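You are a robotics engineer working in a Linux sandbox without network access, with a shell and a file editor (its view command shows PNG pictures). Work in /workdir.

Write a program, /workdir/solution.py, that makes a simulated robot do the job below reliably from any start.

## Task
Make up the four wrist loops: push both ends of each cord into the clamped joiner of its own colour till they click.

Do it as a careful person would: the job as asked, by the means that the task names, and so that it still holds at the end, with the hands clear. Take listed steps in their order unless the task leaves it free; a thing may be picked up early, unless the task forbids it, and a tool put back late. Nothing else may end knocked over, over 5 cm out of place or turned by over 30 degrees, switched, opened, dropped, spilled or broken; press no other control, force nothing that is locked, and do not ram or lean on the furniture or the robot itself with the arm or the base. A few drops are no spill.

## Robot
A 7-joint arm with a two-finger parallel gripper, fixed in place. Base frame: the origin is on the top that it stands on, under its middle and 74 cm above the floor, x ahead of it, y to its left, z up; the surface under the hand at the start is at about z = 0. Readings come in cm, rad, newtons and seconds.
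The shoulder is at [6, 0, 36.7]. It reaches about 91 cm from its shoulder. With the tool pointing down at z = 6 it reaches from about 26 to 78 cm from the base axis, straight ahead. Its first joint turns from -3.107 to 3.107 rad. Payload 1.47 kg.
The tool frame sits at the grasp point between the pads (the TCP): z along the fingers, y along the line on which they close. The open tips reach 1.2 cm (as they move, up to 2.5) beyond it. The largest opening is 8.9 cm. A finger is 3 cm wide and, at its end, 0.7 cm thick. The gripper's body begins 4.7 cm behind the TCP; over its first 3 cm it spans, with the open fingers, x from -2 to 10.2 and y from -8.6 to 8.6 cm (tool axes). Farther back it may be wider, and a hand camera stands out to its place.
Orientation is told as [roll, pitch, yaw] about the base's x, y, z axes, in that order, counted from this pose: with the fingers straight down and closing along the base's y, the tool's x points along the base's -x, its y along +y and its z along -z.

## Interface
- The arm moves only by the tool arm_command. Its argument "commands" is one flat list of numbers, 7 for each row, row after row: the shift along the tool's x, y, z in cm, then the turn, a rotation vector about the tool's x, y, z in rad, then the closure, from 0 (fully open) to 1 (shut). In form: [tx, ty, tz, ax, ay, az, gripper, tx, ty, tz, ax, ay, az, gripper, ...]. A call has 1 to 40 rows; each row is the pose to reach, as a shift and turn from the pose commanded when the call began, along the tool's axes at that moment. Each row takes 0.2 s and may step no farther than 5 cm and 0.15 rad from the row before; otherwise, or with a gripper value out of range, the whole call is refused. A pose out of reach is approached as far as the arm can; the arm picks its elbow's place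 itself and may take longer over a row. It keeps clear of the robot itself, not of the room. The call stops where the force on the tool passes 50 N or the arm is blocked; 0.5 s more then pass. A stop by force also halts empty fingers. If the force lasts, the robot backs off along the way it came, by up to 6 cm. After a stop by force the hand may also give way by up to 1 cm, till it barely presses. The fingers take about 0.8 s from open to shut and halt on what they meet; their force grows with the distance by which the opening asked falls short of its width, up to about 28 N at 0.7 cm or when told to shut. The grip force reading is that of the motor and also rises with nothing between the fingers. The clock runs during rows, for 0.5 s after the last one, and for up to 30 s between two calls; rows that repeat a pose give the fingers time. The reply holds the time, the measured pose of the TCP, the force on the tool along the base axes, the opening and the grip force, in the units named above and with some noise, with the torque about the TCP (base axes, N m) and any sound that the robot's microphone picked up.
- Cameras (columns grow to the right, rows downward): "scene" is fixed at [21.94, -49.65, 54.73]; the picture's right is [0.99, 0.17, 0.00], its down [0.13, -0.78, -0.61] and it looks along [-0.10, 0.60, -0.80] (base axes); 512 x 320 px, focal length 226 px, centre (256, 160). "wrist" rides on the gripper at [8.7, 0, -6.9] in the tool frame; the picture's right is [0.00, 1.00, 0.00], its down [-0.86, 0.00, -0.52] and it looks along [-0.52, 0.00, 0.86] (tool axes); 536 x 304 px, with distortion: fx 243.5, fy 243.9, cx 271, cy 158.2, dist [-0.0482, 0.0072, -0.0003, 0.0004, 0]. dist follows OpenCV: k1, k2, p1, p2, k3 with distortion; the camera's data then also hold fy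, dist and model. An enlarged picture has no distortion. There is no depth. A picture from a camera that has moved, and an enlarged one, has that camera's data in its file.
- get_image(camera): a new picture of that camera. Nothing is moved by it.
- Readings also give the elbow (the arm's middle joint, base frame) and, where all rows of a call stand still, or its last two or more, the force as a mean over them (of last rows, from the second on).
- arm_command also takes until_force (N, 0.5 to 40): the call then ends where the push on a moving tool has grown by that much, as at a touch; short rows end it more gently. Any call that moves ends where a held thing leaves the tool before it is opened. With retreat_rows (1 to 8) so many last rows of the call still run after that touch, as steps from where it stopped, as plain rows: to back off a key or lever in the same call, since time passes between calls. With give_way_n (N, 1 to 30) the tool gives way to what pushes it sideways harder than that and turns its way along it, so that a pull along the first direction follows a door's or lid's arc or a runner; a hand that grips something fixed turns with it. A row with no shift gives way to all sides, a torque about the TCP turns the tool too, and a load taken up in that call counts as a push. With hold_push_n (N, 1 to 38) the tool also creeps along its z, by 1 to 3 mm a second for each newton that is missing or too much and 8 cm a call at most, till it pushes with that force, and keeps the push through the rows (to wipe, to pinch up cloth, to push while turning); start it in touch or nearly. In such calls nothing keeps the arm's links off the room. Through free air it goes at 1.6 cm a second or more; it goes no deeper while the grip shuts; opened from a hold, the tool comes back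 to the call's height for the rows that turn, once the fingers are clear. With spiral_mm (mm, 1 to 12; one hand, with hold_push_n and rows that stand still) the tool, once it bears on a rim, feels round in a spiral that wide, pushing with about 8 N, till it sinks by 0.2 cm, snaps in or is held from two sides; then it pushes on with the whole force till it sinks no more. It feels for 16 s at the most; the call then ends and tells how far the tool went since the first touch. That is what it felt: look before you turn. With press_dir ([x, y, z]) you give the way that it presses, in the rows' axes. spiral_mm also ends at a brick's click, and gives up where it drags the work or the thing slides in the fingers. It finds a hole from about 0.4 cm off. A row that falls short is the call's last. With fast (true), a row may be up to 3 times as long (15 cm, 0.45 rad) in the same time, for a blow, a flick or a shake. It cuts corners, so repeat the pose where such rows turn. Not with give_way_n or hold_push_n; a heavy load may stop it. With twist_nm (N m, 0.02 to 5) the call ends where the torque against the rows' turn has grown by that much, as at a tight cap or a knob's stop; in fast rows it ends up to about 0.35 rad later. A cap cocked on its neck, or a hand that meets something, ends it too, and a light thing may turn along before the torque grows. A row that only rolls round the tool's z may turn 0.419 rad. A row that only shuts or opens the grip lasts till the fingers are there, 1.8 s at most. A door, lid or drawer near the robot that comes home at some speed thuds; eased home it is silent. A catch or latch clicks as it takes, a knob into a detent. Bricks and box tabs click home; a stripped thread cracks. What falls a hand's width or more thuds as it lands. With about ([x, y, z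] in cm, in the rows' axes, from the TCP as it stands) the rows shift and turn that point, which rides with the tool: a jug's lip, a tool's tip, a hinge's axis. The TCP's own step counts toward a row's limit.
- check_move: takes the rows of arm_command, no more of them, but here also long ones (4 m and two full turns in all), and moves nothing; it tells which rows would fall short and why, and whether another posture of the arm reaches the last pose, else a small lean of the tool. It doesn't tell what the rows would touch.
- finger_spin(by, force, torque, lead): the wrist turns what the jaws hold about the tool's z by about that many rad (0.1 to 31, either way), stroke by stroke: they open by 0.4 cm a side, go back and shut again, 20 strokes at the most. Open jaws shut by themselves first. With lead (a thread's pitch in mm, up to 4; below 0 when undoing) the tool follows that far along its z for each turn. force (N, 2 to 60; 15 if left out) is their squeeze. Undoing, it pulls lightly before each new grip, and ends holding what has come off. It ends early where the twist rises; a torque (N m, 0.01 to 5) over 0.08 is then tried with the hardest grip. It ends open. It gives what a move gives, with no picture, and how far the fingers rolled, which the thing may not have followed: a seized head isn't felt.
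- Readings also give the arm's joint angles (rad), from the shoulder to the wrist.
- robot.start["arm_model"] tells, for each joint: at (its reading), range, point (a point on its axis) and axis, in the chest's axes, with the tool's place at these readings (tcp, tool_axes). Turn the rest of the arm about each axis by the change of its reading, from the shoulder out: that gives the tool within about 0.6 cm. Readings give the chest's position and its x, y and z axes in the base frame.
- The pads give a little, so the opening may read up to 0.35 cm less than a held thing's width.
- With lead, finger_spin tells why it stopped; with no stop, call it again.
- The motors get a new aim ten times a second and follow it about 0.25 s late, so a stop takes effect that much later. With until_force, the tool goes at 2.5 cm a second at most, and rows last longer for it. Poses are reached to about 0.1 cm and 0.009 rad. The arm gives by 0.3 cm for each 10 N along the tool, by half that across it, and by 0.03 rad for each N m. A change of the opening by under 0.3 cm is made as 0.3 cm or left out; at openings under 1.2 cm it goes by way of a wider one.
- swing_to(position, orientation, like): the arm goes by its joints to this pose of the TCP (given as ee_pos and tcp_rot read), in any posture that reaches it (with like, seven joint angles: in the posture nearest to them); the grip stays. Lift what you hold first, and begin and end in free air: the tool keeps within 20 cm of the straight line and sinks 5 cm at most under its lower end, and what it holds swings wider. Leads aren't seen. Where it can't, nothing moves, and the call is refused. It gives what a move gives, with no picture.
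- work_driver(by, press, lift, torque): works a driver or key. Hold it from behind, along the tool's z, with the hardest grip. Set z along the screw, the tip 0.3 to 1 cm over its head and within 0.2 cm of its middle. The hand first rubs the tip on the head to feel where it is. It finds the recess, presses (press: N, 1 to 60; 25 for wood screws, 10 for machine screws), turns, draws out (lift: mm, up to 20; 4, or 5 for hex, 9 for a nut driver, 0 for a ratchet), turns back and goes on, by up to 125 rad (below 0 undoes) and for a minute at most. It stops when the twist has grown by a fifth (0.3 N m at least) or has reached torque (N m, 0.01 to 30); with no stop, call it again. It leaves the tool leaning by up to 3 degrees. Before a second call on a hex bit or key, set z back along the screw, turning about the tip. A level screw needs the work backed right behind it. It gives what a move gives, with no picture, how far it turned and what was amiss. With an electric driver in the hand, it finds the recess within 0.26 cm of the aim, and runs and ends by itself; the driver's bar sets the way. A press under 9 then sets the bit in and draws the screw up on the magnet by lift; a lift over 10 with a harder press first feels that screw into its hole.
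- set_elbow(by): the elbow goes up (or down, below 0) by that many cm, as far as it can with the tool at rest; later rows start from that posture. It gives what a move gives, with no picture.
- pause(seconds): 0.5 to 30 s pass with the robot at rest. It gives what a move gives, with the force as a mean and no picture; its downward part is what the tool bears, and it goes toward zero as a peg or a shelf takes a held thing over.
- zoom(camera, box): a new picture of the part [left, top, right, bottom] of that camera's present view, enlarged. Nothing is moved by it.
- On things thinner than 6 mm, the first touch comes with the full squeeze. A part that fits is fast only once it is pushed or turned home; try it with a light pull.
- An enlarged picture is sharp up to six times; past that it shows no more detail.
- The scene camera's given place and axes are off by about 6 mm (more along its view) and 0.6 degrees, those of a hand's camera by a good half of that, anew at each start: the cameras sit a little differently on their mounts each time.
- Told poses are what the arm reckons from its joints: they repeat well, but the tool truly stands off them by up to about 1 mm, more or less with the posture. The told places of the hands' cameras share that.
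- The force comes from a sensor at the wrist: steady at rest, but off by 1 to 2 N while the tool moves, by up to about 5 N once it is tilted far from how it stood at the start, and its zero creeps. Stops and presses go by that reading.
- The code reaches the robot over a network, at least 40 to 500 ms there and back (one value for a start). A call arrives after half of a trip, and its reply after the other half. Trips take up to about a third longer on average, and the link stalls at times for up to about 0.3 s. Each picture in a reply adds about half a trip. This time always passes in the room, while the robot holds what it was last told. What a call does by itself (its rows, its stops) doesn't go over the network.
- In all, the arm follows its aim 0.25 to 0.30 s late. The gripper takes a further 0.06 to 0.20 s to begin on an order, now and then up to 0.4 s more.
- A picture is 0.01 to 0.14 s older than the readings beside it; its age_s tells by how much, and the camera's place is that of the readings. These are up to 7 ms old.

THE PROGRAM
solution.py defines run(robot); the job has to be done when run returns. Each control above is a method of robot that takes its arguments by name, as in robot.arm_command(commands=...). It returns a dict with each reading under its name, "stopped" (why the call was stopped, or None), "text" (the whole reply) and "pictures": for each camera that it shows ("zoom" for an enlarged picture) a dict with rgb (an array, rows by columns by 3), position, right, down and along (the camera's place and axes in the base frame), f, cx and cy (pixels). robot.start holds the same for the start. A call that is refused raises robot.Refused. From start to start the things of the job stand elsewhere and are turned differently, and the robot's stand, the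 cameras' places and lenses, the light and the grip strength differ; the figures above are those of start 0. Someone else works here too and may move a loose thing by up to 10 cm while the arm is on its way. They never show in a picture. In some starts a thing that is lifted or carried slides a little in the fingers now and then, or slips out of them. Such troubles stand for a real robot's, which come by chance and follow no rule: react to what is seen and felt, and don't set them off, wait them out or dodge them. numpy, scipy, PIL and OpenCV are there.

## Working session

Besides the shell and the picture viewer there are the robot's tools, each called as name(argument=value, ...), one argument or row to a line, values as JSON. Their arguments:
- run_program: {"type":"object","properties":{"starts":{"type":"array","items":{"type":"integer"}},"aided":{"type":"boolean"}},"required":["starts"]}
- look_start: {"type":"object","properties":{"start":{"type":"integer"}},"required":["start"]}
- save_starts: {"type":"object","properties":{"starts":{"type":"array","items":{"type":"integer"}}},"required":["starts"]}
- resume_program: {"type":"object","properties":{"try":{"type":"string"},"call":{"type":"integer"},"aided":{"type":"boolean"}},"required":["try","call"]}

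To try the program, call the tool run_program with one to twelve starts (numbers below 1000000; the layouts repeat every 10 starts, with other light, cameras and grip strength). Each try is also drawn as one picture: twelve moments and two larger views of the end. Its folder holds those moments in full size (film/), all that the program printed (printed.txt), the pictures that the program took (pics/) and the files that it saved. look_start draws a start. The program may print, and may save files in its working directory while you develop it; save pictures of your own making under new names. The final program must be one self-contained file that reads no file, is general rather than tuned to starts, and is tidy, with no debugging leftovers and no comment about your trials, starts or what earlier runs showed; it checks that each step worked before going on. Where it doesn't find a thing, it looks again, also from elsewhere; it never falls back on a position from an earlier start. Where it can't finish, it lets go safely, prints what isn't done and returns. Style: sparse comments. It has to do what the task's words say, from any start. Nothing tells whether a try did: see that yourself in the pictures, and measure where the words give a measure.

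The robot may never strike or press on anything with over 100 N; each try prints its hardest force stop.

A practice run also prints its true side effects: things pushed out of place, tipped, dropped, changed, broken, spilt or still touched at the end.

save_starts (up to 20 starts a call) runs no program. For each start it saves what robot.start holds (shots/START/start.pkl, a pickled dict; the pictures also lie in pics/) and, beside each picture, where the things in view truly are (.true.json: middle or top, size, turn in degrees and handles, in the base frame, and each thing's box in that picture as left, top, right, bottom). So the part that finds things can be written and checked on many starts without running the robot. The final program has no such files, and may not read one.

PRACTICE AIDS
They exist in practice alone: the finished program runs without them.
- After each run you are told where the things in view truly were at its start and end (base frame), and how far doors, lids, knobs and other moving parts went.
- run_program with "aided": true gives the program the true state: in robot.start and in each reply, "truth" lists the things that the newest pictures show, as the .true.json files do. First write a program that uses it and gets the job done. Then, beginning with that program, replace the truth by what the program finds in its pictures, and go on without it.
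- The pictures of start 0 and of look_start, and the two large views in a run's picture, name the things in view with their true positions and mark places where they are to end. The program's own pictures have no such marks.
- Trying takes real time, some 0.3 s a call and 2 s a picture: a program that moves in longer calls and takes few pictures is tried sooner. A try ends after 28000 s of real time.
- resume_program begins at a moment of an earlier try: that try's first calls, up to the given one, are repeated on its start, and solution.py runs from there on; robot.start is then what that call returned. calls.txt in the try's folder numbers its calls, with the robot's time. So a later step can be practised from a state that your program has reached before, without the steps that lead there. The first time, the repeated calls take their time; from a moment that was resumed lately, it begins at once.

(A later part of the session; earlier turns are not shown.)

run_program(
  starts=[30,31,32,34,35,36,37,38,39],
)

```text
start 30: the program ran to its end; ended at 710 s after 483 calls; force stops 0; side effects: none; picture: runs/018_start30/film.png
truly, at the start (base frame, cm): red loop cord middle [54.7, -23.6, 0.3]; red cord end middle [49.7, -15.0, 0.5], turned 17.0 degrees; red cord end middle [54.0, -13.7, 0.5], turned 17.0 degrees; black loop cord middle [9.7, -29.6, 0.2]; black cord end middle [9.4, -19.7, 0.5], turned -11.0 degrees; black cord end middle [13.7, -20.5, 0.5], turned -11.0 degrees; green loop cord middle [78.5, -14.5, 0.3]; green cord end middle [76.2, -4.9, 0.5], turned 1.0 degrees; green cord end middle [80.6, -4.8, 0.5], turned 1.0 degrees; blue loop cord middle [19.1, -14.6, 0.3]; wrist loop card middle [34.2, 16.2, 9.0], turned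 3.0 degrees
truly, at the end (base frame, cm): red loop cord middle [31.8, -13.2, 1.6]; red cord end middle [29.9, -3.8, 2.9], turned 2.0 degrees; red cord end middle [32.5, -3.5, 2.9], turned 3.0 degrees; black loop cord middle [39.3, -12.9, 1.6]; black cord end middle [37.5, -3.4, 2.9], turned 2.0 degrees; black cord end middle [40.1, -3.3, 2.9], turned 3.0 degrees; green loop cord middle [46.9, -12.5, 1.6]; green cord end middle [45.1, -3.0, 3.0], turned 2.0 degrees; green cord end middle [47.7, -2.9, 3.0], turned 3.0 degrees; blue loop cord middle [59.2, -23.8, 1.0]; blue cord end middle [48.2, -22.9, 0.5], turned 93.0 degrees; blue cord end middle [51.4, -21.6, 0.5], turned 77.0 degrees; wrist loop card middle [34.2, 16.2, 9.0], turned 3.0 degrees
[344-350] line_up ([45.05 -2.36  2.93] [-2.87  0.01  2.19]) -> [45.06 -2.36  2.93] (0.66012853 0.010 0.021)
[350-365] press ([45.06 -2.36  2.93] [-2.87  0.01  2.19]) -> (True 1.084) 
[370-370] survey ((green) [ 63.04 -10.81   0.  ]) -> None 
[367-370] find_again (green [ 63.04 -10.81   0.  ]) -> None 
== green seated [-1] plugs (Plug(59.69 -13.10 29)) pts 125 t 542.6
[373-381] grip_plug (green Plug(59.69 -13.10 29)) -> [-1.07  0.    2.22] 
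[381-384] carry (green 1 [-1.07  0.    2.22]) -> True 
[384-385] check_grip ([-1.07  0.    2.22]) -> [-2.82  0.    2.22] ([-0.22  0.   -0.  ] -0.006 0.013)
[385-388] line_up ([47.64 -2.25  2.93] [-2.82  0.    2.22]) -> [47.63 -2.25  2.93] (0.65783226 -0.019 0.008)
[388-402] press ([47.63 -2.25  2.93] [-2.82  0.    2.22]) -> (True 0.991) 
== blue seated [] plugs (Plug(39.88 -18.02 163) Plug(42.73 -17.48 166)) pts 127 t 595.6
[410-417] pinch (blue [ 55.68 -22.9    0.  ] 0.091 0.000) -> True 
[417-417] drag_goal (blue [ 55.68 -22.9    0.09   3.  ] 14.034) -> [ 41.85 -23.52   0.  ] 
[407-422] drag (blue) -> [ 45.31 -23.34   0.  ] 
[429-429] survey ((blue) [ 27.41 -13.14   0.  ]) -> None 
[422-429] find_again (blue [ 45.31 -23.34   0.  ]) -> None 
== blue seated [] plugs (Plug(31.79 -13.21 142) Plug(28.43 -14.15 137)) pts 129 t 630.3
[433-440] pinch (blue [ 39.41 -23.14   0.  ] 2.772 0.000) -> True 
[440-440] drag_goal (blue [ 39.41 -23.14   2.77   3.  ] 12.513) -> [ 55.44 -22.94   0.  ] 
[429-445] drag (blue) -> [ 51.41 -23.     0.  ] 
[449-449] survey ((blue) [ 51.41 -23.     0.  ]) -> None 
[445-449] find_again (blue [ 51.41 -23.     0.  ]) -> None 
== blue seated [] plugs (Plug(41.63 -20.48 173) Plug(58.93 -23.84 346)) pts 82 t 664.5
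[452-459] pinch (blue [ 48.81 -20.9    0.  ] 2.825 0.000) -> True 
[459-459] drag_goal (blue [ 48.81 -20.9    2.82   3.  ] 7.191) -> [ 55.44 -22.94   0.  ] 
[449-464] drag (blue) -> [ 53.76 -22.41   0.  ] 
[469-469] survey ((blue) [ 53.76 -22.41   0.  ]) -> None 
[464-469] find_again (blue [ 53.76 -22.41   0.  ]) -> None 
== blue seated [] plugs (Plug(48.17 -22.96 183) Plug(51.85 -21.81 347)) pts 26 t 693.9
[469-469] drag (blue) -> None 
[475-481] survey ((blue) [53.94 -1.98  0.  ]) -> None 
[469-481] find_again (blue [53.94 -1.98  0.  ]) -> None 
== blue seated [] plugs (Plug(48.13 -22.89 183) Plug(60.24 -24.05 349)) pts 66 t 707.3
Stopped: dev limit
Not done: the blue loop has 0 of its 2 ends in.
END t 709.8 calls 483 pics 68 real 1391 failures {'red': 0, 'black': 0, 'green': 0, 'blue': 7}

start 31: the program ran to its end; ended at 728 s after 543 calls; force stops 0; side effects: none; picture: runs/018_start31/film.png
truly, at the start (base frame, cm): red loop cord middle [49.5, -30.7, 0.3]; red cord end middle [47.8, -20.9, 0.5], turned -3.0 degrees; red cord end middle [52.2, -21.2, 0.5], turned -3.0 degrees; black loop cord middle [10.0, -29.9, 0.3]; black cord end middle [5.9, -20.8, 0.5], turned 12.0 degrees; black cord end middle [10.2, -19.9, 0.5], turned 12.0 degrees; green loop cord middle [70.8, -35.4, 0.3]; green cord end middle [67.8, -25.9, 0.5], turned 5.0 degrees; green cord end middle [72.2, -25.5, 0.5], turned 5.0 degrees; blue loop cord middle [18.6, -15.2, 0.3]; wrist loop card middle [46.5, 8.2, 9.0], turned -8.0 degrees
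truly, at the end (base frame, cm): red loop cord middle [28.0, -17.5, 1.6]; red cord end middle [27.6, -7.9, 2.9], turned -6.0 degrees; red cord end middle [30.2, -8.1, 3.0], turned -6.0 degrees; black loop cord middle [36.0, -18.1, 1.6]; black cord end middle [37.7, -8.9, 2.9], turned -6.0 degrees; black cord end middle [35.1, -8.8, 2.9], turned -6.0 degrees; green loop cord middle [40.7, -18.6, 2.1]; green cord end middle [45.3, -9.9, 3.0], turned -7.0 degrees; blue loop cord middle [40.0, -28.6, 0.5]; blue cord end middle [36.6, -20.8, 2.0], turned 8.0 degrees; blue cord end middle [37.7, -18.6, 0.5], turned 23.0 degrees; wrist loop card middle [46.5, 8.2, 9.0], turned -8.0 degrees
.1
[346-356] grip_plug (black Plug(18.31 -27.49 188)) -> [-1.1   0.    2.21] 
[356-360] carry (black 1 [-1.1   0.    2.21]) -> True 
[360-361] check_grip ([-1.1   0.    2.21]) -> [-2.85 -0.    2.21] ([-0.19 -0.   -0.  ] -0.019 0.039)
[361-367] line_up ([37.82 -8.35  3.02] [-2.85 -0.    2.21]) -> [37.84 -8.35  3.02] (0.81168723 0.024 0.021)
[367-381] press ([37.84 -8.35  3.02] [-2.85 -0.    2.21]) -> (True 1.158) 
== green seated [] plugs (Plug(67.61 -25.77 96) Plug(71.99 -25.59 95)) pts 120 t 516.0
[389-399] grip_plug (green Plug(67.61 -25.77 96)) -> [-1.09  0.    2.11] 
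[399-402] carry (green -1 [-1.09  0.    2.11]) -> True 
[402-403] check_grip ([-1.09  0.    2.11]) -> [-2.84 -0.06  2.11] ([-0.12 -0.06  0.  ] -0.004 0.015)
[403-406] line_up ([42.79 -8.89  3.02] [-2.84 -0.06  2.11]) -> [42.8  -8.89  3.02] (0.6396313 0.009 0.023)
[406-420] press ([42.8  -8.89  3.02] [-2.84 -0.06  2.11]) -> (True 1.057) 
[425-425] survey ((green) [ 59.51 -24.47   0.  ]) -> None 
[422-425] find_again (green [ 59.51 -24.47   0.  ]) -> None 
== green seated [-1] plugs (Plug(57.91 -23.46 12)) pts 115 t 577.8
[429-439] grip_plug (green Plug(57.91 -23.46 12)) -> [-1.04  0.    2.22] 
[439-442] carry (green 1 [-1.04  0.    2.22]) -> True 
[442-443] check_grip ([-1.04  0.    2.22]) -> [-2.79 -0.03  2.22] ([-0.16 -0.03 -0.  ] -0.032 0.017)
[443-449] line_up ([45.38 -9.17  3.02] [-2.79 -0.03  2.22]) -> [45.39 -9.17  3.02] (0.6078867 0.014 0.021)
[449-461] press ([45.39 -9.17  3.02] [-2.79 -0.03  2.22]) -> (True 1.049) 
== blue seated [] plugs () pts 49 t 632.6
[469-476] pinch (blue [ 47.41 -33.77   0.  ] 2.063 0.000) -> True 
[476-476] drag_goal (blue [ 47.41 -33.77   2.06   3.  ] 20.000) -> [ 49.98 -30.79   0.  ] 
[466-481] drag (blue) -> [ 49.32 -31.53   0.  ] 
[484-510] survey ((blue) [ 49.32 -31.53   0.  ]) -> None 
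[481-510] find_again (blue [ 49.32 -31.53   0.  ]) -> None 
== blue seated [] plugs () pts 104 t 682.4
[514-521] pinch (blue [ 50.58 -26.21   0.  ] 2.732 0.000) -> True 
[521-521] drag_goal (blue [ 50.58 -26.21   2.73   3.  ] 20.000) -> [ 36.45 -29.33   0.  ] 
[510-526] drag (blue) -> [ 39.98 -28.54   0.  ] 
[535-541] survey ((blue) [ 41.88 -28.04   0.  ]) -> None 
[526-541] find_again (blue [ 39.98 -28.54   0.  ]) -> None 
== blue seated [] plugs (Plug(37.60 -18.36 112) Plug(36.06 -21.48 274)) pts 91 t 725.4
Stopped: dev limit
Not done: the blue loop has 0 of its 2 ends in.
END t 727.5 calls 543 pics 88 real 1341 failures {'red': 1, 'black': 1, 'green': 0, 'blue': 5}

start 32: the program ran to its end; ended at 610 s after 452 calls; force stops 0; side effects: none; picture: runs/018_start32/film.png
truly, at the start (base frame, cm): red loop cord middle [61.6, -16.3, 0.3]; red cord end middle [64.8, -7.0, 0.5], turned -32.0 degrees; black loop cord middle [8.8, -24.5, 0.3]; green loop cord middle [77.8, -8.8, 0.3]; blue loop cord middle [35.7, -18.3, 0.3]; blue cord end middle [31.4, -9.4, 0.5], turned 13.0 degrees; blue cord end middle [35.7, -8.4, 0.5], turned 13.0 degrees
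truly, at the end (base frame, cm): red loop cord middle [33.0, -13.4, 1.6]; red cord end middle [31.1, -4.1, 2.9], turned 4.0 degrees; red cord end middle [33.8, -3.8, 3.0], turned 4.0 degrees; black loop cord middle [8.8, -24.5, 0.3]; black cord end middle [11.3, -14.8, 0.5], turned -27.0 degrees; black cord end middle [15.2, -16.9, 0.5], turned -27.0 degrees; green loop cord middle [49.1, -16.9, 1.0]; green cord end middle [46.3, -3.0, 3.0], turned 4.0 degrees; green cord end middle [62.3, -21.6, 0.5], turned -97.0 degrees; blue loop cord middle [55.5, -11.9, 1.6]; blue cord end middle [53.9, -2.4, 3.0], turned 4.0 degrees; blue cord end middle [56.5, -2.3, 2.9], turned 4.0 degrees; wrist loop card middle [44.5, 14.5, 9.0], turned 6.0 degrees
152 t 351.9
[250-257] grip_plug (red Plug(37.11 -7.06 65)) -> [-1.1   0.    2.25] 
[257-259] carry (red 1 [-1.1   0.    2.25]) -> True 
[259-260] check_grip ([-1.1   0.    2.25]) -> [-2.85  0.06  2.25] ([-0.14  0.06 -0.  ] 0.014 0.011)
[260-266] line_up ([33.66 -3.16  2.96] [-2.85  0.06  2.25]) -> [33.63 -3.16  2.96] (0.7920906 -0.024 0.028)
[266-279] press ([33.63 -3.16  2.96] [-2.85  0.06  2.25]) -> (True 1.105) 
== black seated [] plugs (Plug(15.06 -17.07 63)) pts 287 t 402.5
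[288-289] pinch (black [58.98 -5.24  0.  ] 1.506 0.000) -> False 
[285-289] drag (black) -> [58.98 -5.24  0.  ] 
[298-323] survey ((black) [ 52.78 -12.14   0.  ]) -> None 
[289-323] find_again (black [58.98 -5.24  0.  ]) -> None 
== black seated [] plugs (Plug(14.98 -17.02 60) Plug(11.14 -14.98 61)) pts 279 t 440.0
[326-327] pinch (black [ 57.81 -15.95   0.  ] 1.663 0.000) -> False 
[323-327] drag (black) -> [ 57.81 -15.95   0.  ] 
[337-362] survey ((black) [ 55.11 -18.85   0.  ]) -> None 
[327-362] find_again (black [ 57.81 -15.95   0.  ]) -> None 
== black seated [] plugs (Plug(15.02 -16.93 61) Plug(11.13 -14.92 62)) pts 268 t 481.6
[366-367] pinch (black [ 57.27 -13.63   0.  ] 1.853 0.000) -> False 
[362-367] drag (black) -> [ 57.27 -13.63   0.  ] 
[376-396] survey ((black) [58.17 -5.83  0.  ]) -> None 
[367-396] find_again (black [ 57.27 -13.63   0.  ]) -> None 
== green seated [] plugs (Plug(74.90 0.72 93) Plug(79.26 1.11 94)) pts 143 t 517.8
[399-409] grip_plug (green Plug(74.90 0.72 93)) -> [-1.09 -0.    2.22] 
[409-413] carry (green -1 [-1.09 -0.    2.22]) -> True 
[413-414] check_grip ([-1.09 -0.    2.22]) -> [-2.84  0.07  2.22] ([-0.09  0.07 -0.  ] -0.011 0.016)
[414-417] line_up ([46.23 -2.3   2.96] [-2.84  0.07  2.22]) -> [46.2  -2.3   2.96] (0.64211863 -0.024 0.008)
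[417-429] press ([46.2  -2.3   2.96] [-2.84  0.07  2.22]) -> (True 1.005) 
[435-442] survey ((green) [63.29 -7.86  0.  ]) -> None 
[431-442] find_again (green [63.29 -7.86  0.  ]) -> None 
== green seated [-1] plugs (Plug(62.27 -21.62 353)) pts 145 t 598.4
[445-446] grip_plug (green Plug(62.27 -21.62 353)) -> None 
[450-450] survey ((green) [ 61.18 -21.49   0.  ]) -> None 
[446-450] find_again (green [ 61.18 -21.49   0.  ]) -> None 
== green seated [-1] plugs (Plug(62.27 -21.63 354)) pts 92 t 608.2
Stopped: dev limit
Not done: the black loop has 0 of its 2 ends in.
Not done: the green loop has 1 of its 2 ends in.
END t 610.2 calls 452 pics 80 real 1053 failures {'red': 2, 'black': 3, 'green': 1, 'blue': 1}

start 34: the program ran to its end; ended at 775 s after 618 calls; force stops 0; side effects: none; picture: runs/018_start34/film.png
truly, at the start (base frame, cm): red loop cord middle [35.1, -21.7, 0.2]; red cord end middle [25.9, -25.6, 0.5], turned 100.0 degrees; red cord end middle [25.2, -21.3, 0.5], turned 100.0 degrees; black loop cord middle [15.3, -73.3, 0.3]; black cord end middle [5.4, -72.4, 0.5], turned 72.0 degrees; black cord end middle [6.8, -68.2, 0.5], turned 72.0 degrees; green loop cord middle [26.4, -8.3, 0.3]; green cord end middle [16.5, -8.0, 0.5], turned 75.0 degrees; green cord end middle [17.6, -3.7, 0.5], turned 75.0 degrees; blue loop cord middle [17.2, -52.6, 0.3]; blue cord end middle [10.6, -60.0, 0.5], turned 125.0 degrees; blue cord end middle [8.0, -56.5, 0.5], turned 125.0 degrees; wrist loop card middle [-11.7, -43.5, 9.0], turned 92.0 degrees
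truly, at the end (base frame, cm): red loop cord middle [18.6, -46.6, 1.6]; red cord end middle [9.2, -48.7, 2.9], turned 92.0 degrees; red cord end middle [9.0, -46.1, 2.9], turned 93.0 degrees; black loop cord middle [18.5, -31.1, 1.4]; black cord end middle [30.8, -34.6, 0.5], turned -135.0 degrees; black cord end middle [8.7, -38.5, 2.9], turned 93.0 degrees; green loop cord middle [29.3, -39.0, 0.3]; green cord end middle [19.2, -33.3, 0.5], turned 43.0 degrees; green cord end middle [30.9, -28.1, 0.5], turned 11.0 degrees; blue loop cord middle [10.0, -29.8, 2.3]; blue cord end middle [8.2, -25.9, 3.0], turned 93.0 degrees; blue cord end middle [6.6, -18.8, 0.5], turned 14.0 degrees; wrist loop card middle [-11.7, -43.5, 9.0], turned 92.0 degrees
2.20 162) Plug(6.74 -68.04 162)) pts 170 t 495.7
[361-371] grip_plug (black Plug(6.74 -68.04 162)) -> [-1.07 -0.    2.23] 
[371-375] carry (black 1 [-1.07 -0.    2.23]) -> True 
[375-376] check_grip ([-1.07 -0.    2.23]) -> [-2.82 -0.06  2.23] ([-0.06 -0.06  0.  ] 0.004 0.020)
[376-379] line_up ([  8.   -38.36   3.04] [-2.82 -0.06  2.23]) -> [  8.   -38.34   3.04] (0.8213023 0.021 -0.018)
[379-395] press ([  8.   -38.34   3.04] [-2.82 -0.06  2.23]) -> (True 1.280) 
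[406-406] survey ((black) [ 28.88 -51.46   0.  ]) -> None 
[397-406] find_again (black [ 14.38 -54.26   0.  ]) -> None 
== black seated [1] plugs (Plug(28.99 -52.21 285)) pts 141 t 582.0
[410-417] pinch (black [ 21.78 -35.16   0.  ] 0.398 0.000) -> True 
[417-417] drag_goal (black [ 21.78 -35.16   0.4    1.  ] 15.000) -> [ 17.67 -32.48   0.  ] 
[406-422] drag (black) -> [ 18.72 -33.15   0.  ] 
[435-435] survey ((black) [ 22.82 -44.85   0.  ]) -> None 
[422-435] find_again (black [ 18.72 -33.15   0.  ]) -> None 
== black seated [1] plugs (Plug(22.69 -48.78 273)) pts 124 t 625.4
[438-445] pinch (black [ 23.92 -33.35   0.  ] 1.886 0.000) -> True 
[445-445] drag_goal (black [ 23.92 -33.35   1.89   1.  ] 15.000) -> [ 17.67 -32.48   0.  ] 
[435-451] drag (black) -> [ 19.24 -32.67   0.  ] 
[458-458] survey ((black) [  9.14 -37.67   0.  ]) -> None 
[451-458] find_again (black [ 19.24 -32.67   0.  ]) -> None 
== black seated [1] plugs (Plug(22.16 -46.10 269)) pts 147 t 661.5
[462-469] pinch (black [ 22.04 -40.87   0.  ] 1.601 0.000) -> True 
[469-469] drag_goal (black [ 22.04 -40.87   1.6    1.  ] 31.805) -> [ 25.68 -26.5    0.  ] 
[458-474] drag (black) -> [ 24.74 -30.08   0.  ] 
[478-478] survey ((black) [ 24.74 -30.08   0.  ]) -> None 
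[474-478] find_again (black [ 24.74 -30.08   0.  ]) -> None 
== green seated [] plugs (Plug(16.60 -7.94 166) Plug(17.65 -3.68 165)) pts 164 t 697.1
[483-490] pinch (green [ 31.13 -11.98   0.  ] 0.113 0.000) -> True 
[490-490] drag_goal (green [ 31.13 -11.98   0.11   2.  ] 15.080) -> [ 29.26 -44.19   0.  ] 
[478-497] drag (green) -> [ 29.75 -36.12   0.  ] 
[513-615] survey ((green) [ 29.75 -36.12   0.  ]) -> None 
[497-615] find_again (green [ 29.75 -36.12   0.  ]) -> None 
== green seated [] plugs () pts 0 t 769.9
Stopped: dev limit
Not done: the black loop has 1 of its 2 ends in.
Not done: the green loop has 0 of its 2 ends in.
Not done: the blue loop has 1 of its 2 ends in.
END t 774.9 calls 618 pics 84 real 1472 failures {'red': 0, 'black': 3, 'green': 1, 'blue': 3}

start 35: the program ran to its end; ended at 923 s after 518 calls; force stops 0; side effects: none; picture: runs/018_start35/film.png
truly, at the start (base frame, cm): red loop cord middle [75.2, -8.9, 0.3]; red cord end middle [67.7, -2.5, 0.5], turned 36.0 degrees; red cord end middle [71.2, 0.1, 0.5], turned 36.0 degrees; black loop cord middle [19.4, -18.0, 0.3]; green loop cord middle [71.5, -24.6, 0.3]; green cord end middle [73.9, -14.9, 0.5], turned -27.0 degrees; green cord end middle [77.9, -16.9, 0.5], turned -27.0 degrees; blue loop cord middle [31.9, -33.3, 0.2]; wrist loop card middle [49.0, 11.6, 9.0], turned 4.0 degrees
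truly, at the end (base frame, cm): red loop cord middle [27.2, -13.3, 1.1]; red cord end middle [29.9, -6.4, 3.0], turned -1.0 degrees; red cord end middle [32.5, -6.6, 2.9], turned -2.0 degrees; black loop cord middle [29.0, -22.3, 0.3]; black cord end middle [15.4, -25.0, 0.5], turned 85.0 degrees; black cord end middle [31.6, -9.0, 0.5], turned 4.0 degrees; green loop cord middle [46.5, -16.3, 1.7]; green cord end middle [45.1, -6.7, 2.9], turned -1.0 degrees; blue loop cord middle [53.7, -16.4, 1.6]; blue cord end middle [52.7, -6.9, 2.9], turned -1.0 degrees; blue cord end middle [55.3, -6.9, 2.9], turned -1.0 degrees; wrist loop card middle [49.0, 11.6, 9.0], turned 4.0 degrees
.21]) -> True 
[365-366] check_grip ([-1.04 -0.    2.21]) -> [-2.79  0.    2.21] ([-0.12  0.   -0.  ] -0.076 0.011)
[366-372] line_up ([47.7  -6.18  2.82] [-2.79  0.    2.21]) -> [47.68 -6.18  2.82] (0.638296 -0.020 0.009)
[372-390] press ([47.68 -6.18  2.82] [-2.79  0.    2.21]) -> (True 1.338) 
== red seated [] plugs (Plug(71.18 -0.10 127) Plug(67.79 -2.85 126)) pts 188 t 685.4
[398-408] grip_plug (red Plug(71.18 -0.10 127)) -> [-1.01 -0.    2.22] 
[408-413] carry (red 1 [-1.01 -0.    2.22]) -> True 
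[413-414] check_grip ([-1.01 -0.    2.22]) -> [-2.76 -0.02  2.22] ([-0.07 -0.02  0.  ] 0.020 0.008)
[414-420] line_up ([32.5  -5.85  2.82] [-2.76 -0.02  2.22]) -> [32.5  -5.85  2.82] (0.76027715 -0.006 0.022)
[420-430] press ([32.5  -5.85  2.82] [-2.76 -0.02  2.22]) -> (True 0.858) 
[436-436] survey ((red) [ 46.35 -12.72   0.  ]) -> None 
[432-436] find_again (red [ 46.35 -12.72   0.  ]) -> None 
== red seated [1] plugs (Plug(38.69 -10.58 29)) pts 74 t 776.1
[438-439] grip_plug (red Plug(38.69 -10.58 29)) -> None 
[442-442] survey ((red) [ 37.71 -11.12   0.  ]) -> None 
[439-442] find_again (red [ 37.71 -11.12   0.  ]) -> None 
== red seated [1] plugs (Plug(38.42 -10.72 29)) pts 131 t 784.1
[444-445] grip_plug (red Plug(38.42 -10.72 29)) -> None 
[448-448] survey ((red) [ 37.44 -11.27   0.  ]) -> None 
[445-448] find_again (red [ 37.44 -11.27   0.  ]) -> None 
== red seated [1] plugs (Plug(38.49 -10.67 30)) pts 140 t 791.6
[450-460] grip_plug (red Plug(38.49 -10.67 30)) -> [-1.2  -0.    2.25] 
[460-463] carry (red -1 [-1.2  -0.    2.25]) -> True 
[463-464] check_grip ([-1.2  -0.    2.25]) -> [-2.95 -0.01  2.25] ([-0.   -0.01  0.  ] 0.050 0.033)
[464-467] line_up ([29.9  -5.8   2.82] [-2.95 -0.01  2.25]) -> [29.89 -5.8   2.82] (0.7764599 -0.007 0.034)
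[467-482] press ([29.89 -5.8   2.82] [-2.95 -0.01  2.25]) -> (True 1.496) 
== black seated [] plugs (Plug(53.43 -16.92 197)) pts 197 t 858.4
[491-498] pinch (black [ 68.63 -17.     0.  ] 0.515 0.000) -> True 
[498-498] drag_goal (black [ 68.63 -17.     0.52   1.  ] 15.204) -> [ 30.16 -26.81   0.  ] 
[488-504] drag (black) -> [ 39.78 -24.38   0.  ] 
[516-516] survey ((black) [ 56.48 -16.28   0.  ]) -> None 
[504-516] find_again (black [ 39.78 -24.38   0.  ]) -> None 
== black seated [] plugs (Plug(31.60 -9.50 92) Plug(15.27 -25.02 175)) pts 155 t 919.5
Stopped: dev limit
Not done: the black loop has 0 of its 2 ends in.
END t 923.2 calls 518 pics 82 real 1647 failures {'red': 2, 'black': 4, 'green': 1, 'blue': 0}

start 36: the program ran to its end; ended at 575 s after 752 calls; force stops 0; side effects: none; picture: runs/018_start36/film.png
truly, at the start (base frame, cm): red loop cord middle [61.2, -2.1, 0.3]; red cord end middle [56.9, 6.8, 0.5], turned 12.0 degrees; red cord end middle [61.2, 7.8, 0.5], turned 12.0 degrees; black loop cord middle [8.9, -27.3, 0.3]; green loop cord middle [70.8, -7.3, 0.3]; green cord end middle [64.0, -0.1, 0.5], turned 30.0 degrees; green cord end middle [67.6, 2.1, 0.5], turned 32.0 degrees; blue loop cord middle [18.4, -24.8, 0.3]; wrist loop card middle [38.4, 19.6, 9.0], turned 0.0 degrees
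truly, at the end (base frame, cm): red loop cord middle [26.7, -11.0, 1.6]; red cord end middle [24.1, -1.7, 2.9], turned 9.0 degrees; red cord end middle [26.7, -1.5, 3.0], turned 9.0 degrees; black loop cord middle [39.1, -5.8, 1.5]; green loop cord middle [70.8, -7.3, 0.3]; green cord end middle [64.0, -0.1, 0.5], turned 30.0 degrees; green cord end middle [67.6, 2.1, 0.5], turned 32.0 degrees; blue loop cord middle [49.7, -7.6, 1.6]; blue cord end middle [46.7, 1.6, 3.0], turned 9.0 degrees; blue cord end middle [49.2, 2.0, 3.0], turned 9.0 degrees; wrist loop card middle [38.4, 19.6, 9.0], turned 0.0 degrees
 (0.7684625 -0.034 -0.001)
[315-328] press ([31.46  0.03  2.9 ] [-2.9   0.05  2.2 ]) -> (True 1.073) 
[339-339] survey ((black) [ 26.03 -20.43   0.  ]) -> None 
[330-339] find_again (black [ 18.03 -15.93   0.  ]) -> None 
== black seated [-1] plugs (Plug(27.10 -19.40 226)) pts 138 t 446.1
[341-348] pinch (black [ 32.03 -14.23   0.  ] 0.825 0.000) -> True 
[348-348] drag_goal (black [ 32.03 -14.23   0.82   1.  ] 16.314) -> [40.92 -5.59  0.  ] 
[339-353] drag (black) -> [38.67 -7.73  0.  ] 
[356-356] survey ((black) [38.67 -7.73  0.  ]) -> None 
[353-356] find_again (black [38.67 -7.73  0.  ]) -> None 
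== black seated [-1] plugs (Plug(31.90 -14.00 227)) pts 184 t 472.8
[363-373] grip_plug (black Plug(31.90 -14.00 227)) -> [-1.08  0.    2.25] 
[373-379] carry (black 1 [-1.08  0.    2.25]) -> True 
[379-380] check_grip ([-1.08  0.    2.25]) -> [-2.83  0.06  2.25] ([-0.01  0.06  0.  ] -0.035 0.029)
[380-383] line_up ([34.07  0.43  2.9 ] [-2.83  0.06  2.25]) -> [34.04  0.42  2.9 ] (0.79480994 -0.028 0.007)
[383-394] press ([34.04  0.42  2.9 ] [-2.83  0.06  2.25]) -> (True 0.989) 
== green seated [] plugs (Plug(64.01 -0.12 121) Plug(67.57 2.05 123)) pts 164 t 529.0
[403-463] drag (green) -> None 
[469-469] survey ((green) [66.8  -5.23  0.  ]) -> None 
[463-469] find_again (green [40.3   1.37  0.  ]) -> None 
== green seated [] plugs (Plug(67.57 1.91 122) Plug(64.01 -0.34 121)) pts 165 t 537.8
[473-533] drag (green) -> None 
[539-539] survey ((green) [66.8  -5.23  0.  ]) -> None 
[533-539] find_again (green [40.3   1.37  0.  ]) -> None 
== green seated [] plugs (Plug(67.58 1.91 122) Plug(64.01 -0.34 121)) pts 164 t 546.2
[543-603] drag (green) -> None 
[609-609] survey ((green) [67.6   1.67  0.  ]) -> None 
[603-609] find_again (green [40.3   1.37  0.  ]) -> None 
== green seated [] plugs (Plug(63.97 -0.18 121) Plug(67.52 2.02 122)) pts 121 t 554.7
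[613-673] drag (green) -> None 
[679-679] survey ((green) [66.8  -5.23  0.  ]) -> None 
[673-679] find_again (green [40.3   1.37  0.  ]) -> None 
== green seated [] plugs (Plug(63.99 -0.28 121) Plug(67.59 1.92 122)) pts 162 t 563.0
[683-743] drag (green) -> None 
[749-749] survey ((green) [67.6   1.67  0.  ]) -> None 
[743-749] find_again (green [40.3   1.37  0.  ]) -> None 
== green seated [] plugs (Plug(63.95 -0.20 121) Plug(67.45 2.07 122)) pts 130 t 571.5
Stopped: dev limit
Not done: the green loop has 0 of its 2 ends in.
END t 575.2 calls 752 pics 54 real 1280 failures {'red': 1, 'black': 1, 'green': 5, 'blue': 0}

start 37: the program ran to its end; ended at 410 s after 250 calls; force stops 0; side effects: none; picture: runs/018_start37/film.png
truly, at the start (base frame, cm): red loop cord middle [65.3, -29.3, 0.2]; red cord end middle [58.7, -21.9, 0.5], turned 28.0 degrees; red cord end middle [62.6, -19.8, 0.5], turned 28.0 degrees; black loop cord middle [17.9, -16.7, 0.3]; green loop cord middle [78.4, -12.3, 0.3]; green cord end middle [74.0, -3.4, 0.5], turned 14.0 degrees; green cord end middle [78.3, -2.4, 0.5], turned 14.0 degrees; blue loop cord middle [21.2, -8.6, 0.4]; wrist loop card middle [42.2, 16.2, 9.0], turned 1.0 degrees
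truly, at the end (base frame, cm): red loop cord middle [34.0, -16.0, 0.9]; red cord end middle [30.2, -3.5, 2.9], turned 3.0 degrees; red cord end middle [47.2, -16.0, 0.5], turned -77.0 degrees; black loop cord middle [17.9, -16.7, 0.3]; black cord end middle [14.3, -7.5, 0.5], turned 9.0 degrees; black cord end middle [18.6, -6.8, 0.5], turned 9.0 degrees; green loop cord middle [78.4, -12.3, 0.3]; green cord end middle [74.0, -3.4, 0.5], turned 14.0 degrees; green cord end middle [78.3, -2.4, 0.5], turned 14.0 degrees; blue loop cord middle [64.2, -10.6, 0.9]; blue cord end middle [60.2, -21.3, 0.5], turned 147.0 degrees; blue cord end middle [55.6, -2.1, 3.0], turned 4.0 degrees; wrist loop card middle [42.2, 16.2, 9.0], turned 1.0 degrees
_plug (red Plug(47.09 -16.19 14)) -> None 
[127-127] survey ((red) [ 44.61 -16.77   0.  ]) -> None 
[116-127] find_again (red [ 46.01 -16.47   0.  ]) -> None 
== blue seated [] plugs (Plug(15.50 -1.02 123) Plug(19.21 1.40 123)) pts 121 t 190.3
[130-137] pinch (blue [ 25.11 -13.87   0.  ] 1.124 0.000) -> True 
[137-137] drag_goal (blue [ 25.11 -13.87   1.12   3.  ] 16.037) -> [ 55.97 -22.43   0.  ] 
[127-143] drag (blue) -> [ 48.26 -20.26   0.  ] 
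[146-146] survey ((blue) [ 48.26 -20.26   0.  ]) -> None 
[143-146] find_again (blue [ 48.26 -20.26   0.  ]) -> None 
== blue seated [] plugs (Plug(50.22 -7.29 124) Plug(39.82 -20.46 172)) pts 37 t 233.7
[148-155] grip_plug (blue Plug(50.22 -7.29 124)) -> [-1.1  -0.    2.22] 
[155-157] carry (blue 1 [-1.1  -0.    2.22]) -> True 
[157-158] check_grip ([-1.1  -0.    2.22]) -> [-2.85  0.05  2.22] ([ 0.04  0.05 -0.  ] 0.043 0.008)
[158-161] line_up ([55.49 -1.43  2.98] [-2.85  0.05  2.22]) -> [55.49 -1.43  2.98] (0.527414 -0.005 0.018)
[161-175] press ([55.49 -1.43  2.98] [-2.85  0.05  2.22]) -> (True 1.184) 
[181-181] survey ((blue) [ 39.82 -20.46   0.  ]) -> None 
[177-181] find_again (blue [ 39.82 -20.46   0.  ]) -> None 
== blue seated [1] plugs (Plug(39.72 -19.75 187)) pts 54 t 292.4
[185-192] pinch (blue [ 43.72 -19.46   0.  ] 2.923 0.000) -> True 
[192-192] drag_goal (blue [ 43.72 -19.46   2.92   3.  ] 29.363) -> [66.38 -8.39  0.  ] 
[181-197] drag (blue) -> [ 60.73 -11.16   0.  ] 
[201-201] survey ((blue) [ 60.73 -11.16   0.  ]) -> None 
[197-201] find_again (blue [ 60.73 -11.16   0.  ]) -> None 
== blue seated [1] plugs (Plug(60.30 -21.11 53)) pts 24 t 337.6
[203-206] grip_plug (blue Plug(60.30 -21.11 53)) -> None 
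[216-216] survey ((blue) [ 60.34 -21.01   0.  ]) -> None 
[206-216] find_again (blue [ 60.34 -21.01   0.  ]) -> None 
== black seated [] plugs (Plug(14.31 -7.52 98)) pts 296 t 365.0
[218-219] pinch (black [ 69.84 -11.61   0.  ] 1.232 0.000) -> False 
[216-219] drag (black) -> [ 69.84 -11.61   0.  ] 
[228-247] survey ((black) [67.74 -7.01  0.  ]) -> None 
[219-247] find_again (black [ 69.84 -11.61   0.  ]) -> None 
== black seated [] plugs (Plug(18.60 -6.89 99) Plug(14.26 -7.54 99)) pts 278 t 404.9
Stopped: dev limit
Not done: the red loop has 1 of its 2 ends in.
Not done: the black loop has 0 of its 2 ends in.
Not done: the green loop has 0 of its 2 ends in.
Not done: the blue loop has 1 of its 2 ends in.
END t 410.2 calls 250 pics 50 real 688 failures {'red': 3, 'black': 1, 'green': 0, 'blue': 3}

start 38: the program ran to its end; ended at 663 s after 468 calls; force stops 0; side effects: none; picture: runs/018_start38/film.png
truly, at the start (base frame, cm): red loop cord middle [57.7, -4.1, 0.3]; red cord end middle [60.7, 5.4, 0.5], turned -31.0 degrees; red cord end middle [64.5, 3.2, 0.5], turned -31.0 degrees; black loop cord middle [7.6, -23.9, 0.3]; black cord end middle [8.9, -14.0, 0.5], turned -20.0 degrees; black cord end middle [13.0, -15.5, 0.5], turned -20.0 degrees; green loop cord middle [72.5, -19.7, 0.3]; blue loop cord middle [19.9, -30.0, 0.2]; blue cord end middle [21.6, -20.2, 0.5], turned -22.0 degrees; blue cord end middle [25.7, -21.9, 0.5], turned -22.0 degrees
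truly, at the end (base frame, cm): red loop cord middle [22.6, -8.1, 1.6]; red cord end middle [26.1, -1.5, 3.0], turned 1.0 degrees; red cord end middle [28.7, -1.5, 2.9], turned 1.0 degrees; black loop cord middle [34.9, -10.9, 1.6]; green loop cord middle [42.7, -10.6, 1.7]; green cord end middle [41.3, -1.0, 2.9], turned 2.0 degrees; green cord end middle [43.9, -1.0, 3.0], turned 1.0 degrees; blue loop cord middle [50.4, -10.3, 1.6]; blue cord end middle [48.9, -0.8, 2.9], turned 2.0 degrees; blue cord end middle [51.5, -0.8, 2.9], turned 2.0 degrees; wrist loop card middle [37.6, 16.4, 9.0], turned 6.0 degrees
 ] -0.005 0.020)
[282-286] line_up ([36.27 -0.51  2.99] [-2.81  0.06  2.22]) -> [36.25 -0.51  2.99] (0.77396876 -0.013 -0.017)
[286-297] press ([36.25 -0.51  2.99] [-2.81  0.06  2.22]) -> (True 1.038) 
[304-304] survey ((black) [ 31.91 -23.13   0.  ]) -> None 
[299-304] find_again (black [ 31.91 -23.13   0.  ]) -> None 
== black seated [1] plugs (Plug(27.27 -23.51 200)) pts 149 t 430.5
[308-318] grip_plug (black Plug(27.27 -23.51 200)) -> [-1.03 -0.    2.18] 
[318-322] carry (black -1 [-1.03 -0.    2.18]) -> True 
[322-323] check_grip ([-1.03 -0.    2.18]) -> [-2.78  0.05  2.18] ([-0.05  0.06 -0.  ] 0.008 0.016)
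[323-326] line_up ([33.67 -0.58  2.99] [-2.78  0.05  2.18]) -> [33.64 -0.58  2.99] (0.798065 -0.026 0.003)
[326-337] press ([33.64 -0.58  2.99] [-2.78  0.05  2.18]) -> (True 0.983) 
== green seated [] plugs (Plug(70.77 -9.83 88) Plug(75.15 -9.93 88)) pts 151 t 484.5
[344-352] grip_plug (green Plug(70.77 -9.83 88)) -> [-1.08 -0.    2.18] 
[352-355] carry (green -1 [-1.08 -0.    2.18]) -> True 
[355-356] check_grip ([-1.08 -0.    2.18]) -> [-2.83  0.04  2.18] ([ 0.03  0.04 -0.  ] 0.003 0.011)
[356-359] line_up ([41.26 -0.38  2.99] [-2.83  0.04  2.18]) -> [41.25 -0.38  2.99] (0.6486444 -0.019 -0.008)
[359-373] press ([41.25 -0.38  2.99] [-2.83  0.04  2.18]) -> (True 1.221) 
[379-379] survey ((green) [ 59.77 -12.04   0.  ]) -> None 
[375-379] find_again (green [ 59.77 -12.04   0.  ]) -> None 
== green seated [-1] plugs (Plug(56.40 -19.89 351)) pts 50 t 548.5
[382-389] pinch (green [ 52.47 -19.34   0.  ] 3.037 0.000) -> True 
[389-389] drag_goal (green [ 52.47 -19.34   3.04   2.  ] 27.384) -> [63.27 -7.78  0.  ] 
[379-394] drag (green) -> [ 60.57 -10.66   0.  ] 
[405-414] survey ((green) [ 48.17 -17.26   0.  ]) -> None 
[394-414] find_again (green [ 60.57 -10.66   0.  ]) -> None 
== green seated [-1] plugs (Plug(55.60 -2.81 64)) pts 144 t 595.0
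[416-426] grip_plug (green Plug(55.60 -2.81 64)) -> [-1.11 -0.    2.21] 
[426-428] carry (green 1 [-1.11 -0.    2.21]) -> True 
[428-429] check_grip ([-1.11 -0.    2.21]) -> [-2.86  0.07  2.21] ([-0.12  0.07 -0.  ] -0.088 0.013)
[429-435] line_up ([43.86 -0.31  2.99] [-2.86  0.07  2.21]) -> [43.85 -0.31  2.99] (0.654678 -0.009 -0.020)
[435-452] press ([43.85 -0.31  2.99] [-2.86  0.07  2.21]) -> (True 1.359) 
[458-462] empty_holes ((red black)) -> () [1. 1. 1. 1.]
[462-465] empty_holes ((green blue)) -> () [1. 1. 1. 1.]
END t 662.9 calls 468 pics 64 real 1271 failures {'red': 1, 'black': 1, 'green': 1, 'blue': 0}

start 39: the program ran to its end; ended at 435 s after 255 calls; force stops 0; side effects: none; picture: runs/018_start39/film.png
truly, at the start (base frame, cm): red loop cord middle [61.1, -7.3, 0.3]; red cord end middle [53.5, -0.9, 0.5], turned 37.0 degrees; red cord end middle [57.0, 1.7, 0.5], turned 37.0 degrees; black loop cord middle [21.0, -21.8, 0.3]; black cord end middle [16.1, -13.2, 0.5], turned 17.0 degrees; black cord end middle [20.3, -11.9, 0.5], turned 17.0 degrees; green loop cord middle [78.8, -14.7, 0.2]; green cord end middle [74.9, -5.5, 0.5], turned 10.0 degrees; green cord end middle [79.2, -4.7, 0.5], turned 10.0 degrees; blue loop cord middle [35.0, -25.0, 0.2]; blue cord end middle [35.8, -15.1, 0.5], turned -18.0 degrees; blue cord end middle [40.0, -16.4, 0.5], turned -18.0 degrees
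truly, at the end (base frame, cm): red loop cord middle [38.1, -7.7, 0.9]; red cord end middle [31.4, 2.0, 2.9], turned 13.0 degrees; red cord end middle [47.8, -0.1, 0.5], turned -39.0 degrees; black loop cord middle [21.0, -21.8, 0.3]; black cord end middle [16.1, -13.2, 0.5], turned 17.0 degrees; black cord end middle [20.3, -11.9, 0.5], turned 17.0 degrees; green loop cord middle [42.1, -20.0, 0.3]; green cord end middle [40.3, -8.7, 0.6], turned -6.0 degrees; green cord end middle [52.7, -15.3, 0.5], turned -53.0 degrees; blue loop cord middle [58.2, -9.0, 0.3]; blue cord end middle [55.1, 0.1, 0.6], turned -150.0 degrees; blue cord end middle [53.9, -0.3, 0.6], turned -166.0 degrees; wrist loop card middle [29.3, 22.0, 9.0], turned 16.0 degrees
eated [-1] plugs (Plug(47.41 -3.65 42)) pts 65 t 145.4
[90-91] grip_plug (red Plug(47.41 -3.65 42)) -> None 
[94-94] survey ((red) [46.57 -4.4   0.  ]) -> None 
[91-94] find_again (red [46.57 -4.4   0.  ]) -> None 
== red seated [-1] plugs (Plug(47.52 -3.57 42)) pts 86 t 153.5
[96-97] grip_plug (red Plug(47.52 -3.57 42)) -> None 
[100-100] survey ((red) [46.71 -4.34  0.  ]) -> None 
[97-100] find_again (red [46.71 -4.34  0.  ]) -> None 
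== red seated [-1] plugs (Plug(47.46 -3.63 42)) pts 80 t 161.4
[102-103] grip_plug (red Plug(47.46 -3.63 42)) -> None 
[106-106] survey ((red) [46.64 -4.38  0.  ]) -> None 
[103-106] find_again (red [46.64 -4.38  0.  ]) -> None 
== blue seated [] plugs (Plug(39.84 -16.50 72) Plug(35.65 -15.20 73)) pts 79 t 169.3
[109-110] grip_plug (blue Plug(39.84 -16.50 72)) -> None 
[119-122] survey ((blue) [ 36.68 -16.86   0.  ]) -> None 
[110-122] find_again (blue [ 43.48 -14.96   0.  ]) -> None 
== blue seated [] plugs (Plug(36.91 -14.64 85) Plug(35.34 -15.16 72)) pts 85 t 191.5
[124-131] pinch (blue [ 31.73 -25.94   0.  ] 1.430 0.000) -> True 
[131-131] drag_goal (blue [ 31.73 -25.94   1.43   3.  ] 11.365) -> [ 59.85 -12.35   0.  ] 
[122-137] drag (blue) -> [ 52.81 -15.75   0.  ] 
[146-170] survey ((blue) [ 43.11 -10.55   0.  ]) -> None 
[137-170] find_again (blue [ 52.81 -15.75   0.  ]) -> None 
== blue seated [] plugs (Plug(44.94 -11.30 157)) pts 137 t 279.9
[173-183] grip_plug (blue Plug(44.94 -11.30 157)) -> [-1.04  0.    2.23] 
[183-186] carry (blue -1 [-1.04  0.    2.23]) -> True 
[186-187] check_grip ([-1.04  0.    2.23]) -> None ([-0.15  0.06  0.  ] 0.170 0.037)
[200-224] survey ((blue) [ 57.12 -13.8    0.  ]) -> None 
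[191-224] find_again (blue [55.32 -1.1   0.  ]) -> None 
== green seated [] plugs () pts 69 t 368.3
[228-235] pinch (green [ 76.08 -13.91   0.  ] 1.825 0.000) -> True 
[235-235] drag_goal (green [ 76.08 -13.91   1.83   2.  ] 20.000) -> [ 39.18 -17.07   0.  ] 
[224-241] drag (green) -> [ 48.39 -16.31   0.  ] 
[250-253] survey ((green) [ 53.89 -14.41   0.  ]) -> None 
[241-253] find_again (green [ 48.39 -16.31   0.  ]) -> None 
== green seated [] plugs (Plug(52.51 -15.36 36) Plug(40.16 -8.69 83)) pts 130 t 431.5
Stopped: dev limit
Not done: the red loop has 1 of its 2 ends in.
Not done: the black loop has 0 of its 2 ends in.
Not done: the green loop has 0 of its 2 ends in.
Not done: the blue loop has 0 of its 2 ends in.
END t 434.7 calls 255 pics 57 real 719 failures {'red': 3, 'black': 0, 'green': 1, 'blue': 3}
```

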